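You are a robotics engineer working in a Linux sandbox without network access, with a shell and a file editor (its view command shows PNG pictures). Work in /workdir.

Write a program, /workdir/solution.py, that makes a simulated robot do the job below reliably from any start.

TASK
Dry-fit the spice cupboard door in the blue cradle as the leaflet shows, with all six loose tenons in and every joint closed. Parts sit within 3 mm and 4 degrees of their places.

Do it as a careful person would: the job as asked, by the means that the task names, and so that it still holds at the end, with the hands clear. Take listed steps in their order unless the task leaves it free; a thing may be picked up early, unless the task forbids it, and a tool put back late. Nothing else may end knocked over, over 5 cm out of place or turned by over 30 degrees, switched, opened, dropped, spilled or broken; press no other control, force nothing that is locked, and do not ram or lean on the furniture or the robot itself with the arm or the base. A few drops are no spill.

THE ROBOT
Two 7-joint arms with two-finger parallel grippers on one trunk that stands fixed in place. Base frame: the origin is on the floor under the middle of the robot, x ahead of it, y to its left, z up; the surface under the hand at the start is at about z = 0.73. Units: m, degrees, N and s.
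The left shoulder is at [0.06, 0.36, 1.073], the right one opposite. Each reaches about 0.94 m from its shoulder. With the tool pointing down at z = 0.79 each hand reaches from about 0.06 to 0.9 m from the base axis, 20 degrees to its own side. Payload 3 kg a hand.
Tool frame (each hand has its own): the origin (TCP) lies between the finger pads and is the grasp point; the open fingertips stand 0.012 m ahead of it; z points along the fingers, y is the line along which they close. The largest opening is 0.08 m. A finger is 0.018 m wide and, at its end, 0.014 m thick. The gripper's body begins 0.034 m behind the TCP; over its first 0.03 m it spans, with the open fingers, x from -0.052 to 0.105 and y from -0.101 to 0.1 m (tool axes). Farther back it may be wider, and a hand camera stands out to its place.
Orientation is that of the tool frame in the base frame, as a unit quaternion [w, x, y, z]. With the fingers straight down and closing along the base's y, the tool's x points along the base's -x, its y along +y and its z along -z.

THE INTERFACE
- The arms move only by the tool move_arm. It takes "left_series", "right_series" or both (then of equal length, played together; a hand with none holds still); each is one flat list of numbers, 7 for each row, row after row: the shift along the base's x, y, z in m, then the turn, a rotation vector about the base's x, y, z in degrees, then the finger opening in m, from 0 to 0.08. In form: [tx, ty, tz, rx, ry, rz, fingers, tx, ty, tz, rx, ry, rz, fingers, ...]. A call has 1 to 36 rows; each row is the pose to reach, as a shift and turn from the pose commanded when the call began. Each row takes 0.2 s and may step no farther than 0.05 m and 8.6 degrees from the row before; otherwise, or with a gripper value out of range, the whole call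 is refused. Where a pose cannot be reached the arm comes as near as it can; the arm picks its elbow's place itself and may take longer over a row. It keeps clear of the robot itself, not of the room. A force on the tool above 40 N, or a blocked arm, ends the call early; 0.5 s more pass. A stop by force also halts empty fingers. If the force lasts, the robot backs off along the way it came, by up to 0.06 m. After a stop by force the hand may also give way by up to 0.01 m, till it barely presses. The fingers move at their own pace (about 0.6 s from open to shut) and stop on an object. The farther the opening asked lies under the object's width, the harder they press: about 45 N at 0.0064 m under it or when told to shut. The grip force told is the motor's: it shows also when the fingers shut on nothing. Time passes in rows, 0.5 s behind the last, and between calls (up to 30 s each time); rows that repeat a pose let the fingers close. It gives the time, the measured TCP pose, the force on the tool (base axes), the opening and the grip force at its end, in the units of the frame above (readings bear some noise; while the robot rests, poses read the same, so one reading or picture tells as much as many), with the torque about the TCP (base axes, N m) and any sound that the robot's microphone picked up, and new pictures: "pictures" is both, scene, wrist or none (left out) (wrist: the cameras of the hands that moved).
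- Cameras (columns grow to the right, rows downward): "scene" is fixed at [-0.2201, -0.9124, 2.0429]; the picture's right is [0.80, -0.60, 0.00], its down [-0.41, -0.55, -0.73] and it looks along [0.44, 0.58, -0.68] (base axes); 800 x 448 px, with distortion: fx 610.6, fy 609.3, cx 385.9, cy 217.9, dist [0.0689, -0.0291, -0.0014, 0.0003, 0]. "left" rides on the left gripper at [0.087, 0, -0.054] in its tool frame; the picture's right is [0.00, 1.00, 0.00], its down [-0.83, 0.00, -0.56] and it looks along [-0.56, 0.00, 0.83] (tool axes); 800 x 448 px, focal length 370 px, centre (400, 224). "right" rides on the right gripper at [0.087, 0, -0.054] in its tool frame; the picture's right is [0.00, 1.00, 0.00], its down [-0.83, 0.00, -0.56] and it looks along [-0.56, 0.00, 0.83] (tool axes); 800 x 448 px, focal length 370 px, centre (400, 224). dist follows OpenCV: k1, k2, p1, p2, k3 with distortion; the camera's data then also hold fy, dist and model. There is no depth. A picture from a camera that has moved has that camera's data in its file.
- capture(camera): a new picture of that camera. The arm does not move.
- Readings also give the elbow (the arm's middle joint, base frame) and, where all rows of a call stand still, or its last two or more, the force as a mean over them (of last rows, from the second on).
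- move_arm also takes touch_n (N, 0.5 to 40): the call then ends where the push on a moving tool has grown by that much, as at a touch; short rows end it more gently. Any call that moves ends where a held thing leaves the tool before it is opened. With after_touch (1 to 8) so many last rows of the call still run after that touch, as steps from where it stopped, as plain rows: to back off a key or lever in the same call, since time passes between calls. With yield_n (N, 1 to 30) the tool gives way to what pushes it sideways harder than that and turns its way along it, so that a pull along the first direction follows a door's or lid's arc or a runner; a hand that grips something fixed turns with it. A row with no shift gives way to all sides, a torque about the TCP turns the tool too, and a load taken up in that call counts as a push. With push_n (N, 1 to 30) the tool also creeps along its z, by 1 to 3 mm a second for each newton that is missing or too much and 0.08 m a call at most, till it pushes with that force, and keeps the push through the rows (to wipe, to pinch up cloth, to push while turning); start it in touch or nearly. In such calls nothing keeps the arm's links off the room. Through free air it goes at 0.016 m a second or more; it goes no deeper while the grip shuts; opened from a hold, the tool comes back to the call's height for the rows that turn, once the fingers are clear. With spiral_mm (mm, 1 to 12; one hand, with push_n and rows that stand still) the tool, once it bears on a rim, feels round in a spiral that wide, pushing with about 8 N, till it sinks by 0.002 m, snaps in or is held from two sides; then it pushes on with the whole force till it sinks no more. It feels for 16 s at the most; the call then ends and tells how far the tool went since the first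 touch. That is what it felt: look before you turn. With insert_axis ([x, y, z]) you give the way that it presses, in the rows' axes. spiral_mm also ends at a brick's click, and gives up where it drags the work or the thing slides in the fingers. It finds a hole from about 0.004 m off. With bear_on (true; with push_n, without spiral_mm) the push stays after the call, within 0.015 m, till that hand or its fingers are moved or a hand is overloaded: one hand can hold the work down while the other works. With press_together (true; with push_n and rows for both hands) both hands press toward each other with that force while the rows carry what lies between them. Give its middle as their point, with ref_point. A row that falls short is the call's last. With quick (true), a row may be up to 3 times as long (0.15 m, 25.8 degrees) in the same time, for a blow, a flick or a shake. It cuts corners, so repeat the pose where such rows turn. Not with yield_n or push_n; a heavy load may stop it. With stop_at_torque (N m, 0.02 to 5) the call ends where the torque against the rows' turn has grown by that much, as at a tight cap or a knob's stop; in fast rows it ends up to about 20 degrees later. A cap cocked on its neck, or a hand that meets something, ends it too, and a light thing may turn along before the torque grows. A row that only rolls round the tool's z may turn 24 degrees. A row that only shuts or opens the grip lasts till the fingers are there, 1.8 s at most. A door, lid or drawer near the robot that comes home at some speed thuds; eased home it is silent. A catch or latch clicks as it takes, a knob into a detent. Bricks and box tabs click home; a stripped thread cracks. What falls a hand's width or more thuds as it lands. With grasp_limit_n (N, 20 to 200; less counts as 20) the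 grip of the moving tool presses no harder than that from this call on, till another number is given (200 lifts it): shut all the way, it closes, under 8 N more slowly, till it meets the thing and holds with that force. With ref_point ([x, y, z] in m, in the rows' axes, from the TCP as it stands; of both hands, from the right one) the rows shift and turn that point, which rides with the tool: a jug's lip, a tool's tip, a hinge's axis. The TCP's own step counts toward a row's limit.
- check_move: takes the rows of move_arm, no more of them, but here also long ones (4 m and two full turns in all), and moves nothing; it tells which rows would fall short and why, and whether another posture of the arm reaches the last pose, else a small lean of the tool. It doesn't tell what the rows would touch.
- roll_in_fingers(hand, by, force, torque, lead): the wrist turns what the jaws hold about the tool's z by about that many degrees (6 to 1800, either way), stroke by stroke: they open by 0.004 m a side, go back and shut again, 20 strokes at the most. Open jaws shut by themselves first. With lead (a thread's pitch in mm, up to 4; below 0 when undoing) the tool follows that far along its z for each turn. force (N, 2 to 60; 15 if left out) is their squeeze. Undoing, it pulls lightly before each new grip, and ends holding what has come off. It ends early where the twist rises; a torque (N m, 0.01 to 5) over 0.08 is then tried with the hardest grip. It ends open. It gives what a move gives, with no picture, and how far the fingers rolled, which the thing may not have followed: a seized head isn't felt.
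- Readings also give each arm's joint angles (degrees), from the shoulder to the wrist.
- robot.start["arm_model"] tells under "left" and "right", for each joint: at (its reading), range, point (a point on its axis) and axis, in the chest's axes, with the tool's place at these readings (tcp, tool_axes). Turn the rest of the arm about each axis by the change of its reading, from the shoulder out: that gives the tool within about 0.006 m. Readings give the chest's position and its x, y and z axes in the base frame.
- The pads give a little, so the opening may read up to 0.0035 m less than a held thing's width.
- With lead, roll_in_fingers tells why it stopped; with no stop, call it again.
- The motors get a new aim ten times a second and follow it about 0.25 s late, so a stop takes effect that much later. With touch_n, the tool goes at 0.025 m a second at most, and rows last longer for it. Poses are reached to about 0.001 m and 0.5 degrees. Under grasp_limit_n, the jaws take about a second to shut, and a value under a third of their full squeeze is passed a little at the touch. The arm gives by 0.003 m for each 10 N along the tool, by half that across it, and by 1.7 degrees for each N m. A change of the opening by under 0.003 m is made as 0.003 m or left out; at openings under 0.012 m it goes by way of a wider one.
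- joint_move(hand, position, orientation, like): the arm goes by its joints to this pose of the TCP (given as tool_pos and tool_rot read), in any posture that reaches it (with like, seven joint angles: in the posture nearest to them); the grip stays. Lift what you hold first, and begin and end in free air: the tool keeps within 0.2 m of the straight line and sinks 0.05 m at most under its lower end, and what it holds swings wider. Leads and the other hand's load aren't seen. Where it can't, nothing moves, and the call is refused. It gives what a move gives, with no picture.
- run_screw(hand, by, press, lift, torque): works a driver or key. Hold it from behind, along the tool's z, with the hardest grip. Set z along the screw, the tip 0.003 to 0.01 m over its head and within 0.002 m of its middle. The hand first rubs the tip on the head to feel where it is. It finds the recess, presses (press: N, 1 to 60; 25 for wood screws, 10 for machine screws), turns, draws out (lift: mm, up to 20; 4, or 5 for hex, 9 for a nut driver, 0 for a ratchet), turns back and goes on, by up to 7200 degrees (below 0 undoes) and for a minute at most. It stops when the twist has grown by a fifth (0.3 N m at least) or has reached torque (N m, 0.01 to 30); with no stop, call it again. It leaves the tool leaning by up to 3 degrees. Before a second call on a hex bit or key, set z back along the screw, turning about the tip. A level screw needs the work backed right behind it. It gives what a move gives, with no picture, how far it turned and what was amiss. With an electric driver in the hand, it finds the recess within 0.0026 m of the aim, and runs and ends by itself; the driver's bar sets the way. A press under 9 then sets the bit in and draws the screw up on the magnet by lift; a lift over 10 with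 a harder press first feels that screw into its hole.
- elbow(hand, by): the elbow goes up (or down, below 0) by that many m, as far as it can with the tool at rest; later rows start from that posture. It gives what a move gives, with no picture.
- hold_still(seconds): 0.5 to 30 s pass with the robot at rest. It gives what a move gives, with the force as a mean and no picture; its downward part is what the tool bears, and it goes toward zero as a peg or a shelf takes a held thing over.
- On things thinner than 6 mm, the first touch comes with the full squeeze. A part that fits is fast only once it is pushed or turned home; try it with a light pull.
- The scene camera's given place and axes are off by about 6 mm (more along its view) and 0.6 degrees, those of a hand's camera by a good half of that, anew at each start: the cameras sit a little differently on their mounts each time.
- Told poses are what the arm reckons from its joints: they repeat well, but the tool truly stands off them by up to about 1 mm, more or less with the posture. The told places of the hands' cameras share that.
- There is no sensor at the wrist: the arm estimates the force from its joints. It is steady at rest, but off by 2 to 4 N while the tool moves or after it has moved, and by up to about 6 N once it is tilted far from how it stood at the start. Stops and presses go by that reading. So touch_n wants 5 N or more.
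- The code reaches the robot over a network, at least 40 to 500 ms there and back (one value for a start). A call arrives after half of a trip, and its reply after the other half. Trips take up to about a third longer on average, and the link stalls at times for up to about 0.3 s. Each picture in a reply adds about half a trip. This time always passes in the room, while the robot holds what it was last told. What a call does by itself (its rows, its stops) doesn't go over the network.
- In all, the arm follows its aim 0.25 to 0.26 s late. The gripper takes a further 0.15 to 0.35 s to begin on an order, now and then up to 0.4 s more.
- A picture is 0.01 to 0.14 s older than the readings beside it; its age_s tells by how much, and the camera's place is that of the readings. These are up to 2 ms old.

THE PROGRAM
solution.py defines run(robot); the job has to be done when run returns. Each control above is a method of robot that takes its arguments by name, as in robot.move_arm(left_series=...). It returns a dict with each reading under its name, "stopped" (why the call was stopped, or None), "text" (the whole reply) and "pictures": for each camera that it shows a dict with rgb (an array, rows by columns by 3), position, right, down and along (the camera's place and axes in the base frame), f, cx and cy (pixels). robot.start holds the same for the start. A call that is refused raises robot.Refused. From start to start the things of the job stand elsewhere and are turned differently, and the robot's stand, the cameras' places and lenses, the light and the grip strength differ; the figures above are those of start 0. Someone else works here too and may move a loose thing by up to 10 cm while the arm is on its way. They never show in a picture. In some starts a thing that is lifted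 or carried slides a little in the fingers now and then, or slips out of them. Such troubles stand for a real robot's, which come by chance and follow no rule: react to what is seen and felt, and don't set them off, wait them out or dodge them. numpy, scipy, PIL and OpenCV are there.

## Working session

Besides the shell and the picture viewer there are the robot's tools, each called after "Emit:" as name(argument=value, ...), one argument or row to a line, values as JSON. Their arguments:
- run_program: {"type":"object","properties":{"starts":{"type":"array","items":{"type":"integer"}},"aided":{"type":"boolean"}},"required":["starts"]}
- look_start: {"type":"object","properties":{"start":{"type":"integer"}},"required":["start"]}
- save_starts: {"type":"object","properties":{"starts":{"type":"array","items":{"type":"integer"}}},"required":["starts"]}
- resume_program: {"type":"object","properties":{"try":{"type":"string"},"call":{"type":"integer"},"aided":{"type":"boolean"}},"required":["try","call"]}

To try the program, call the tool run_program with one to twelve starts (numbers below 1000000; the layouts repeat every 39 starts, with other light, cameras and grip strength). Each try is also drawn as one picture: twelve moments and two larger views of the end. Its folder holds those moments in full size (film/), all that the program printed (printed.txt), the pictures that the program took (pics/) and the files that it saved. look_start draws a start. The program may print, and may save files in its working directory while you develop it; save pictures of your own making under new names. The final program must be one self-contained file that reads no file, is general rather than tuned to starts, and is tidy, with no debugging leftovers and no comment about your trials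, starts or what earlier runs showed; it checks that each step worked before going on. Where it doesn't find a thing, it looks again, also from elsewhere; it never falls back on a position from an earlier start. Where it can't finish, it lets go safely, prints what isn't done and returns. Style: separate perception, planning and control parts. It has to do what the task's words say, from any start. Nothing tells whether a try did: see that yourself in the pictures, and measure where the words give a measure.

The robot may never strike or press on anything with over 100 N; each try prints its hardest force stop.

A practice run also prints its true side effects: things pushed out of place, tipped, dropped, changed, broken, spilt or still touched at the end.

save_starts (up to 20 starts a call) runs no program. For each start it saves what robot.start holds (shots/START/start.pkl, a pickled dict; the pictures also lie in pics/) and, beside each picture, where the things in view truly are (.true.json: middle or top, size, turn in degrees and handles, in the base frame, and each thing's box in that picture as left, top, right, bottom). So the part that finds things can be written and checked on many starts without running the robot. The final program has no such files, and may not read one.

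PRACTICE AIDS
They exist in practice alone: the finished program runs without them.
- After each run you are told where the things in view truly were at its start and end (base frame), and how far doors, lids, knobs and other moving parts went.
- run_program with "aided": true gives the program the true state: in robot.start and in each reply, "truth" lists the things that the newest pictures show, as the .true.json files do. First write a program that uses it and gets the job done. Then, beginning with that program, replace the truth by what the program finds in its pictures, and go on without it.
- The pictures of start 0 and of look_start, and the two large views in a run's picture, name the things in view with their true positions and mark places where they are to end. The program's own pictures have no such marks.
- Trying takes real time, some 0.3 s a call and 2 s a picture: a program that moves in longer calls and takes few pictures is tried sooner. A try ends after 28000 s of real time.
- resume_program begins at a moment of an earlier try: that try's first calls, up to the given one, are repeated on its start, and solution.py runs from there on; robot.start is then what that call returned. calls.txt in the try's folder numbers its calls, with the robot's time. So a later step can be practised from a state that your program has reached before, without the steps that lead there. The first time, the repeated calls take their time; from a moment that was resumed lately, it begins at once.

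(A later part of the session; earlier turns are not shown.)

```bash
cd /workdir && wc -l src/*.py dev/*.py && cat build.sh && cat dev/tail.py
```

```text
   162 src/a_geometry.py
   121 src/b_kit.py
   360 src/c_fit.py
   268 src/d_find.py
   199 src/d_scene.py
   523 src/e_plan.py
   140 src/f_arm.py
   395 src/g_job.py
    11 dev/compl.py
    41 dev/exp_hand.py
    32 dev/falltest.py
    27 dev/findtest.py
   106 dev/geofit.py
    89 dev/geofit2.py
    48 dev/load.py
    18 dev/looktest.py
    11 dev/mont.py
    43 dev/padfit.py
    32 dev/plantest.py
    16 dev/rect.py
     6 dev/show.py
    10 dev/slidetest.py
    28 dev/surveytest.py
   123 dev/tail.py
    18 dev/watchtest.py
    34 dev/xlib.py
  2861 total
#!/bin/bash
cd /workdir
if [ "$1" = final ]; then cat src/*.py > solution.py; else cat src/*.py dev/tail.py > solution.py; fi
python3 -c "import ast;ast.parse(open('solution.py').read())" && wc -l solution.py


# ---- development logging ----
import pickle, time, traceback
np.set_printoptions(precision=1, suppress=True, linewidth=200)
_LOG = {"calls": [], "looks": []}
_T0 = time.time()
_NAMES = {"bottom stile": "grooved stile", "top stile": "grooved stile", "end rail": "end rail", "twin rail": "twin groove rail",
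          "tenon": "loose tenon", "panel": "painted door panel"}
def _out(*a):
    with open("log.txt", "a") as f: print("%3d" % len(_LOG["calls"]), *a, file=f)
def _strip(r):
    r = dict(r); r["pictures"] = {k: {a: b for a, b in v.items() if a != "rgb"} for k, v in r.get("pictures", {}).items()}
    return r
_SEEN = []
def _track(r):
    for t in r.get("truth", []) if r.get("pictures") else []:
        if "centre" not in t or "tilt" not in t: continue
        c = np.array(t["centre"]); same = [s for s in _SEEN if s["name"] == t["name"]]
        if not any(np.linalg.norm(c - s["centre"]) < 0.004 and abs(s["tilt"] - t["tilt"]) < 4 for s in same):
            near = min(np.linalg.norm(c - r[h + "_tool_pos"]) for h in HANDS)
            if same and len(_LOG["calls"]) and near > 0.085 and _LOG.get("origin") is not None and np.linalg.norm((c - _LOG["origin"]) * (1, 0, 0)) > 0.004:
                _out("   truth new:", t["name"], (c - _LOG["origin"]) * 1000, t["yaw"], t["tilt"])
            _SEEN.append(t)
class _Robot:
    def __init__(self, robot):
        self._r, self.start, self.Refused, self.last = robot, robot.start, robot.Refused, robot.start
        _LOG["start"] = _strip(robot.start); _track(robot.start)
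    def __getattr__(self, name):
        def call(**kw):
            r = self.last = getattr(self._r, name)(**kw)
            _LOG["calls"].append((name, kw, _strip(r)))
            _track(r)
            extra = r["text"].split("chest axes")[-1].split("\n", 1)[1:] 
            extra = [l for l in (extra[0].split("\n") if extra else []) if l and "truth" not in l and not l.startswith(("pictures", "picture"))]
            if r.get("stopped") or extra or r.get("sound"): _out("   !!", r.get("stopped"), r.get("sound"), str(extra)[:400])
            return r
        return call
def _truth(robot, kind, pose, kit):
    T = [t for t in robot.last.get("truth", []) if t["name"] == _NAMES.get(kind)]
    if not T or _LOG.get("origin") is None: return ""
    p = pose.t + _LOG["origin"]
    t = min(T, key=lambda t: np.linalg.norm(np.array(t["centre"]) - p))
    d = (p - t["centre"]) * 1000
    return "" if np.linalg.norm(d) > 120 else " err%s yaw%+.0f tilt%d" % (d, (pose.yaw - t["yaw"] + 90) % 180 - 90, t["tilt"] % 180)
def _p(pose): return (pose.t.copy(), pose.R.copy())
def _wrap(cls, name):
    def deco(f):
        old = getattr(cls, name); setattr(cls, name, lambda *a, **k: f(old, *a, **k))
    return deco
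@_wrap(Arm, "look")
def _(old, arm):
    v = old(arm); v.call = len(_LOG["calls"])
    for t in arm.robot.last.get("truth", []):
        if t["name"] == "door cradle": _LOG["origin"] = np.array([*t["centre"][:2], 0.739])
    return v
@_wrap(Job, "observe")
def _(old, job, arm, *a, **k):
    parts = list(job.scene.parts); before = {p: p.pose for p in parts}
    focus = [p for p in parts if p.holder or (not p.holder and np.any(p.doubt > 0.45 * p.play) and np.linalg.norm((p.pose.t - arm.tool.t)[:2]) < 0.05)]
    state = lambda: [(p.kind, _p(p.pose), p.play.copy(), p.holder and (p.holder.hand, _p(p.holder.tool), _p(p.as_put)), p in focus, p.doubt.copy()) for p in parts]
    rec = {"before": state(), "hand": arm.hand, "mount": _p(arm.calibration.mount), "kit": _p(arm.calibration.kit)}
    view, ev = old(job, arm, *a, **k)
    rec.update(call=view.call, after=state(), arm_error=_p(view.arm_error), evidence=[(ev[p].points, ev[p].agreeing) if p in ev else None for p in parts]); _LOG["looks"].append(rec)
    s = "look %s tcp%s arm%s kit %d/%.2f" % (arm.hand[0], view.tool.t * 1000, view.arm_error.t * 1000, ev[job.scene.kit].points, ev[job.scene.kit].share)
    for p in dict.fromkeys(focus):
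        if p not in ev or not ev[p].points: continue
        pose = p.place
        moved = (p.as_put if p.holder else before[p]).step_to(p.pose) / spread(1, 1)
        s += "\n        %s%s%s %d/%.2f at%s moved%s%s" % ("SLID " if p.holder and abs(moved[2]) > 1.5 else "", "HELD " if p.holder else "", p.kind, ev[p].points, ev[p].share, pose.t * 1000, moved, _truth(arm.robot, p.kind, pose, arm.calibration.kit))
    low = ["%s(%d,%d) %d/%.2f" % (p.kind, *(p.pose.t[:2] * 1000), e.points, e.share) for p, e in ev.items() if p not in focus and e.points >= 20 and e.share < 0.5]
    _out(s + ("\n        low: " + ", ".join(low) if low else ""))
    return view, ev
@_wrap(Scene, "calibrate")
def _(old, scene, views):
    e = old(scene, views); c = views[0].calibration
    _out("calibrated", views[0].hand, len(views), "views %d/%.2f" % (e.points, e.share), "mount", c.told_mount.step_to(c.mount) / spread(1, 1), "kit", c.kit.t * 1000, rotvec_of(c.kit.R) / DEG,
         "arm mean", np.mean([v.arm_error.t for v in views], axis=0) * 1000, "sd", np.std([v.arm_error.t for v in views], axis=0) * 1000)
    return e
@_wrap(Scene, "search")
def _(old, scene, views, *a, **k):
    n = len(scene.parts); t = time.time(); old(scene, views, *a, **k)
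    _out("search", "%.0fs" % (time.time() - t), [(p.kind, np.round(p.pose.t * 1000).tolist(), round(p.pose.yaw), round(p.pose.lean)) for p in scene.parts[n:]], "missing", scene.missing, "leaflet", scene.leaflet.t * 1000, round(scene.leaflet.yaw, 1))
@_wrap(Job, "pick")
def _(old, job, arm, t):
    e = Rotation.from_matrix(t.grasp.pose.R @ DOWN).as_euler("ZYX", degrees=True)
    _out("=== %s at %s -> %s %s by %s grasp %s %s open %.0f cost %.1f  clock %s real %.0f" % (t.part.kind, t.part.pose.t[:2] * 1000, t.seat.name, t.seat.pose.t[:2] * 1000, t.hand, e, t.grasp.pose.t * 1000, t.opening * 1000, t.cost, arm.robot.last["clock"], time.time() - _T0))
    return old(job, arm, t)
@_wrap(Arm, "push")
def _(old, arm, pose, *levels, **k):
    r = old(arm, pose, *levels, **k); _out("   push %.1f -> %.1f off %s F%s" % (levels[-1] * 1000, r * 1000, (arm.tool.t - pose.t)[:2] * 1000, arm.reading[arm.hand + "_contact_force"]), "at", pose.t[:2] * 1000); return r
@_wrap(Job, "press")
def _(old, job, arm, seat, *a):
    r = old(job, arm, seat, *a); _out("PRESSED", seat.name, "proud %.1f" % (r * 1000)); return r
@_wrap(Arm, "grip")
def _(old, arm, opening):
    r = old(arm, opening); _out("   grip %.0f gap %.1f force %s" % (opening * 1000, arm.gap * 1000, arm.reading[arm.hand + "_finger_force"])); return r
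@_wrap(Mishap, "__init__")
def _(old, self, *a):
    _out("MISHAP", *a); old(self, *a)
@_wrap(Job, "recover")
def _(old, job, arm, t):
    _out("NOTE recover", t.part.kind, "held" if t.part.holder else "", "tool", arm.tool.t * 1000, "gap %.1f" % (arm.gap * 1000), "clock", arm.robot.last["clock"])
    return old(job, arm, t)
@_wrap(Job, "fill")
def _(old, job, step):
    step = [s for s in step if all(g.part for g in s.guides)]
    try:
        if step: old(job, step)
    except Impasse as e:
        _out("NOTE impasse", e)
        if any(p.holder for p in job.scene.parts): raise
@_wrap(Job, "inspect")
def _(old, job):
    if job.seats[-1].part: old(job)
_run = run
def run(robot):
    try:
        _run(_Robot(robot))
    except Exception:
        traceback.print_exc(); _out(traceback.format_exc())
    finally:
        _out("end real %.0f" % (time.time() - _T0)); pickle.dump(_LOG, open("log.pkl", "wb"))
```

```bash
cd /workdir && cat src/g_job.py
```

```text
SURVEY = [((-0.24, 0.08, 0.38), 0, 0), ((-0.05, 0.20, 0.32), 0, -10), ((-0.08, 0.10, 0.30), 75, 0),
          ((-0.18, 0.22, 0.32), -10, 25), ((-0.06, 0.36, 0.32), -90, 0), ((-0.10, 0.12, 0.30), -150, 0)]
"""Tool places, yaws and pitches from which the left hand looks over the kit; the right one mirrors them."""
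LOOKOUTS = [(0.38, 0.08, 1.17), (0.55, 0.0, 1.17), (0.45, 0.3, 1.17)]
"""Tool places, in the base frame, from which the left hand looks for the kit."""
QUARTERS = [(-0.15, 0.3), (-0.15, 0), (-0.15, -0.3), (0.06, -0.3), (0.06, 0), (0.06, 0.3)]
"""Spots around which the board is searched."""
CRADLE_PLAY = spread((1.2, 0.9, 0.2), (3, 0.1, 0.4))
HOME = 1.5 * MM
"""How far a part may stand above its place and still count as home."""
PATIENCE = 14
"""How many moves may go by without a seat being filled."""


class Job:
    """Builds the door, checking each move by sight and feel."""

    def __init__(self, robot):
        self.arms = {hand: Arm(robot, hand) for hand in HANDS}
        self.scene = Scene()
        self.planner = Planner(self.scene, {hand: arm.reach for hand, arm in self.arms.items()},
                               {hand: arm.calibration for hand, arm in self.arms.items()})
        self.steps = leaflet_steps()
        self.seats = [seat for step in self.steps for seat in step]
        self.transfer = None

    @property
    def loose(self):
        return [part for part in self.scene.parts if all(seat.part is not part for seat in self.seats)]

    @property
    def open_seats(self):
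        """The empty seats of the first step that isn't done."""
        return first([seat for seat in step if not seat.part] for step in self.steps)

    def take_arm(self, hand):
        """One arm works at a time; the other waits aside."""
        self.arms[OTHER[hand]].park()
        return self.arms[hand]

    def travel(self, arm, goal, load=None):
        arm.frame = arm.calibration.kit
        way = self.planner.way(arm.hand, arm.tool, goal, max(arm.opening, arm.gap), load)
        arm.move(*way, stride=0.035 if load else 0.048)

    # ---- looking ----

    def locate_kit(self):
        arm, views = self.take_arm("left"), []
        for place in LOOKOUTS:
            arm.move(arm.tool.shifted(Z * max(0.33 - arm.tool.t[2], 0)), arm.frame.inv @ tool_pose(place), stride=0.048)
            views.append(arm.look())
            kit = find_kit(views)
            if kit is not None:
                return kit
        raise Impasse("the kit with the blue cradle isn't in sight")

    def tour(self, hand, poses):
        """Pictures from those of the poses that a hand reaches."""
        views = []
        for pose, strain in zip(poses, self.planner.strain(hand, poses)):
            if strain < np.inf:
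                arm = self.take_arm(hand)
                arm.opening = FULLY_OPEN
                self.travel(arm, pose)
                views.append(arm.look())
        return views

    def survey(self):
        """Find the kit, calibrate both hand cameras on it and find the parts that stand loose."""
        kit, views = self.locate_kit(), []
        for hand, side in HANDS.items():
            calibration = self.arms[hand].calibration
            calibration.start_from(kit)
            own = self.tour(hand, [tool_pose((x, side * y, z), side * yaw, pitch) for (x, y, z), yaw, pitch in SURVEY])
            if not self.scene.calibrate(own).confirms:
                raise Impasse(f"the {hand} camera's pictures don't match the kit")
            kit = calibration.kit
            views += own
        self.scene.leaflet.pose = find_leaflet(views) or self.scene.leaflet.pose
        for part in [part for part in self.scene.parts if "stile" in part.kind]:
            if self.scene.weigh(part, views).share < 0.75:
                self.scene.lose(part)
        self.scene.search(views)
        self.search()

    def search(self, near=None):
        """Look for the missing parts, if there are any: around a spot first, then all over the board."""
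        for spot in QUARTERS if near is None else [near[:2], *sorted(QUARTERS, key=lambda q: np.hypot(*q - near[:2]))]:
            if self.scene.missing:
                self.search_around(np.r_[spot, 0.02])

    def search_around(self, spot):
        """Look at a spot from all sides; find the missing parts there, and those that have been knocked."""
        tours, views = {hand: self.planner.viewpoints(hand, spot) for hand in HANDS}, []
        for hand in sorted(HANDS, key=lambda hand: 2.5 * self.arms[hand].parked - len(tours[hand])):
            if len(views) < 4:
                views += self.tour(hand, tours[hand])
        for view in views:
            self.scene.locate(view)
        region = np.clip(spot + np.array([(-0.22, -0.22, -1), (0.22, 0.22, 1)]), *EVERYWHERE)
        seats = [(seat.kind, seat.pose.shifted(Z * rise)) for seat in self.seats if not seat.part for rise in (0, 0.008, 0.016)]
        self.scene.search(views, region, seats)
        knocked = [part for part in self.loose if self.scene.has_gone(part, views)]
        for part in knocked:
            self.scene.lose(part)
        if knocked:
            self.scene.search(views, region, seats)

    def observe(self, arm):
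        """Look, and bring the scene and the arm's own frame up to date."""
        view = arm.look()
        evidence = self.scene.observe(view)
        arm.frame = view.frame
        bottom = self.seats[0]
        if bottom.part:
            bottom.part.pose = bottom.pose.nudged(np.clip(bottom.pose.step_to(bottom.part.pose), -CRADLE_PLAY, CRADLE_PLAY))
        return view, evidence

    # ---- taking ----

    def sight(self, arm, part):
        """Make sure that a part about to be taken is where, and what, it is thought to be."""
        part.unsettle()
        view, evidence = self.observe(arm)
        evidence = evidence[part] if evidence[part].share > 0.85 else self.scene.catch(part, view)
        if evidence.points >= 12 and not evidence.confirms:
            raise Mishap(f"the {part.kind} isn't where it was")
        if part.kind in RAILS and self.scene.is_mistaken(part, view):
            for rail in [rail for rail in self.loose if rail.kind in RAILS and rail is not part]:
                self.scene.lose(rail)
            raise Mishap("a rail's grooves aren't as they seemed from afar")

    def close_on(self, arm, grasp):
        arm.grip(0)
        if not -0.004 < arm.gap - grasp.width < 0.0015:
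            raise Mishap(f"the fingers didn't close on the {grasp.kind}")

    def pick(self, arm, transfer):
        part, grasp = transfer.part, transfer.grasp
        closing = part.pose.R @ grasp.pose.R[:, 1]
        out = unit(Z - closing[2] * closing)

        def above(height):
            return (part.pose @ grasp.approach).shifted(out * height)

        arm.opening = transfer.opening
        self.travel(arm, above(0.045))
        self.sight(arm, part)
        arm.move(above(0.035), above(0))
        if part.play is STANDING:
            self.sight(arm, part)
            arm.move(above(0))
        self.close_on(arm, grasp)
        out = part.pose.R[:, 2] if part.pose.lean < 15 else Z
        part.put(grasp.held(arm.tool.inv @ part.pose), grasp.play * (2 if part.play is LYING else 1), arm)
        arm.move(arm.tool.shifted(out * 0.035), stride=0.012)

    def hand_over(self, giver, transfer):
        """Pass the held part to the other hand, which takes it by its top; returns that arm."""
        part, taker, grasp = transfer.part, self.arms[transfer.onward.hand], transfer.onward.grasp

        def before(distance):
            return part.place @ grasp.pose @ Pose(-Z * distance)

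        self.travel(giver, transfer.seat.pose @ transfer.grasp.pose, part)
        part.put(self.scene.caught_slide(part, giver.look()), LYING, giver)
        taker.opening = transfer.onward.opening
        self.travel(taker, before(0.12))
        fingers = Body("fingertips", Pose(), holder=giver)
        fingers.shape = finger_shape(giver.gap)
        for distance in (0.06, 0.03):
            taker.move(before(distance))
            view = taker.look()
            taker.frame = view.frame
            if not self.scene.catch(part, view, [fingers]).confirms:
                raise Mishap(f"the {taker.hand} hand doesn't make out the {part.kind}")
        taker.move(before(0.025), before(0), stride=0.01)
        self.close_on(taker, grasp)
        part.put(grasp.held(taker.tool.inv @ part.place), grasp.play * 2, taker)
        self.transfer = transfer.onward
        giver.grip(transfer.grasp.release)
        giver.move(giver.tool @ Pose(-Z * 0.1))
        return self.take_arm(taker.hand)

    # ---- placing ----

    def check_hold(self, arm, part, seat):
        """See how a part lies in the hand over its seat; the other hand looks too at those that hide it."""
        self.observe(arm)
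        if part.kind in ("panel", "top stile") and seat.guides:
            watcher = self.arms[OTHER[arm.hand]]
            if watcher.parked:
                self.travel(watcher, self.planner.watching(watcher.hand, seat.pose.t * (1, 1, 0) + Z * 0.22, arm.tool))
            self.observe(watcher)

    def lower(self, arm, seat, home):
        """Feel whether the held part goes into its guides, and if so push it in; tells whether it went."""
        clear, under = seat.depth + 0.004, seat.depth - seat.probe
        if seat.depth and arm.push(home, clear, clear, under) > under + 0.004:
            return False
        if seat.depth > 0.05:
            arm.play(arm.rows([home.shifted(Z * 0.014)], 0.015))
        if seat.kind == "tenon" and seat.guides:
            height = arm.push(home, 0.002)
            arm.push(home, height - MM)
        else:
            height = arm.bear_down(home, min(seat.force, 15), enough=MM)
        return height < under or not seat.depth

    def insert(self, arm, transfer):
        """Bring the held part to its seat and into its guides; returns the tool's pose with the part home."""
        part, seat = transfer.part, transfer.seat

        def home(lift=0.0):
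            return (seat.aim() @ transfer.flip @ part.pose.inv).shifted(Z * lift)

        self.travel(arm, home(seat.depth + HOVER), part)
        self.check_hold(arm, part, seat)
        arm.move(home(seat.depth + 0.015), home(seat.depth + 0.005), stride=0.012)
        for attempt, offset in enumerate(search_pattern(10)):
            self.check_hold(arm, part, seat)
            pose = home().shifted(offset)
            if self.lower(arm, seat, pose):
                return pose
            arm.push(pose, seat.depth + 0.007)
            part.play = transfer.grasp.play * min(2 + attempt / 2, 3)
            for guide in seat.guiding_parts():
                guide.unsettle(0.5)
        raise Mishap(f"the {part.kind} doesn't go into its place")

    def place(self, arm, transfer):
        part, seat = transfer.part, transfer.seat
        home = self.insert(arm, transfer)
        arm.grip(transfer.grasp.release)
        part.put(seat.aim(), SEATED[part.kind] if seat.depth else STANDING if seat.pose.lean < 1 else LYING)
        if seat in self.seats:
            self.drive_home(arm, seat, part, home)
        arm.opening = max(0.04, arm.opening) if seat.depth else arm.opening
        arm.move(home.shifted(Z * 0.055))
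        for guide in seat.guiding_parts():
            guide.unsettle(0.5)
        self.confirm(arm, seat, part)

    def drive_home(self, arm, seat, part, tool):
        """Press a part that is in its guides home, harder and at other spots if it stays proud."""
        top = seat.aim().shifted(Z * SIZES[seat.kind][2] / 2)
        middle = top.inv(tool.t)[0]
        for along, force in ((0, seat.force), (1, seat.force + 4), (-1, seat.force + 4)):
            if self.press(arm, seat, top((middle + along * 0.006, 0, 0)), tool.R, force) < HOME:
                return
        seat.failed_pressings += 1
        raise Mishap(f"the {seat.name} doesn't go home")

    def press(self, arm, seat, spot, attitude, force):
        """Press on a spot with the shut fingers; returns how far it stays above its proper height."""
        touch = touching(spot, attitude)
        arm.move(touch.shifted(Z * 0.018))
        if arm.opening:
            arm.grip(0)
        proud = arm.bear_down(touch, force)
        arm.move(touch.shifted(Z * 0.018))
        if proud < -0.003:
            raise Mishap(f"the {seat.name} isn't in its place")
        return proud

    def confirm(self, arm, seat, part):
        """Look at a part that has been put down, and count it as seated if it is so."""
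        _, evidence = self.observe(arm)
        if evidence[part].denies:
            raise Mishap(f"the {part.kind} isn't where it was put")
        if seat in self.seats:
            seat.part = part

    def hover_to_press(self, spot):
        """Bring a hand over a spot in the open; returns its arm and the tool's pose for pressing."""
        hand, attitude = self.planner.pressing(spot)
        arm, touch = self.take_arm(hand), touching(spot, attitude)
        arm.opening = 0.04
        self.travel(arm, touch.shifted(Z * 0.045))
        self.observe(arm)
        return arm, touch

    def press_in(self, seat, part):
        """Press home a part that is found in its guides."""
        self.transfer = Transfer(part, seat, None, None, None, None)
        arm, touch = self.hover_to_press(seat.aim().t + Z * SIZES[seat.kind] / 2)
        self.drive_home(arm, seat, part, touch)
        part.put(seat.aim(), SEATED[part.kind])
        arm.opening = 0.04
        arm.move(touch.shifted(Z * 0.055))
        self.confirm(arm, seat, part)

    def close_joints(self):
        """Press the top stile down over each rail; returns how far the worst joint stays open."""
        top, gaps = self.seats[-1], []
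        for joint in (JOINTS[0], JOINTS[2], JOINTS[1]):
            spot = top.part.pose.t * (1, 0, 0) + (0, joint * MM, top.pose.t[2] + SIZES[top.kind][2] / 2)
            arm, touch = self.hover_to_press(spot)
            gaps.append(self.press(arm, top, spot, touch.R, 30))
        return max(gaps)

    # ---- the job ----

    def advance(self):
        """Do one move toward the next step of the leaflet."""
        seats = self.open_seats
        self.transfer = self.planner.next_transfer(seats, self.loose)
        if self.transfer is None:
            missing = len(self.scene.missing)
            self.search()
            if len(self.scene.missing) == missing:
                raise Impasse(f"there is no way to get the {seats[0].name} into place")
            return
        arm = self.take_arm(self.transfer.hand)
        self.pick(arm, self.transfer)
        if self.transfer.onward:
            arm = self.hand_over(arm, self.transfer)
        self.place(arm, self.transfer)

    def free_hands(self):
        """After a mishap: get the hands clear, and set down what one of them still holds."""
        part, grasp = self.transfer.part, self.transfer.grasp
        holder = part.holder if part.holder and part.holder.gap > grasp.width - 0.004 else None
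        if not holder and part in self.scene.parts:
            self.scene.lose(part)
        for arm in self.arms.values():
            if arm is not holder and not arm.parked:
                arm.grip(max(arm.opening, min(arm.gap + 0.012, FULLY_OPEN)))
                arm.move(arm.tool @ Pose(-Z * 0.06))
        if holder:
            aside = self.planner.setting_down(self.transfer, self.loose)
            if aside is None:
                raise Impasse(f"there is no place to set the {part.kind} down")
            self.transfer = aside
            self.place(self.take_arm(holder.hand), aside)

    def recover(self):
        """After a mishap: free the hands, find the part again, and press it home if it stands in its seat."""
        if self.transfer:
            seat = self.transfer.seat
            self.free_hands()
            self.search(self.scene.last_seen)
            part = first(part for part in self.loose if seat in self.seats and seat.takes(part))
            if part and (seat.failed_pressings % 2 or not seat.failed_pressings or part.kind == "tenon"):
                self.press_in(seat, part)

    def assemble(self):
        upset, moves = False, 0
        while self.open_seats:
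            if moves == PATIENCE:
                raise Impasse(f"the {self.open_seats[0].name} keeps going wrong")
            seats, moves = self.open_seats, moves + 1
            try:
                self.recover() if upset else self.advance()
                upset = False
            except Mishap as mishap:
                print(f"Trying anew: {mishap}.")
                upset = True
                self.planner.setbacks += 1
            if self.open_seats != seats:
                moves = self.planner.setbacks = 0

    def inspect(self):
        """Close the joints and look the door over; returns what is amiss."""
        faults = [] if any(self.close_joints() < HOME for _ in range(3)) else ["a joint stays open"]
        seen = {seat: Evidence() for seat in self.seats}
        for view in self.tour("left", [tool_pose((-0.09, y, 0.27), 0, -20) for y in (0.1, -0.05)]):
            evidence = self.scene.observe(view)
            seen = {seat: seen[seat] + evidence[seat.part] for seat in self.seats}
        return faults + [f"the {seat.name} isn't seen in its place" for seat in self.seats
                         if seat.kind != "tenon" and (seen[seat].denies or not seat.takes(seat.part))]

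    def let_go(self):
        """Set down what is held, or failing that lower it to the board, and take the hands away."""
        for attempt in (self.free_hands, *(arm.park for arm in self.arms.values())):
            try:
                if attempt != self.free_hands or any(part.holder for part in self.scene.parts):
                    attempt()
            except (Impasse, Mishap) as reason:
                print(f"While letting go: {reason}.")


def run(robot):
    job = Job(robot)
    try:
        job.survey()
        job.assemble()
        faults = job.inspect()
    except (Impasse, Mishap, robot.Refused) as reason:
        faults = [str(reason)] + [f"the {seat.name} isn't fitted" for seat in job.seats if not seat.part]
    job.let_go()
    print("Not done: " + "; ".join(faults) + "." if faults else "The door is dry-fitted in the cradle.")
```

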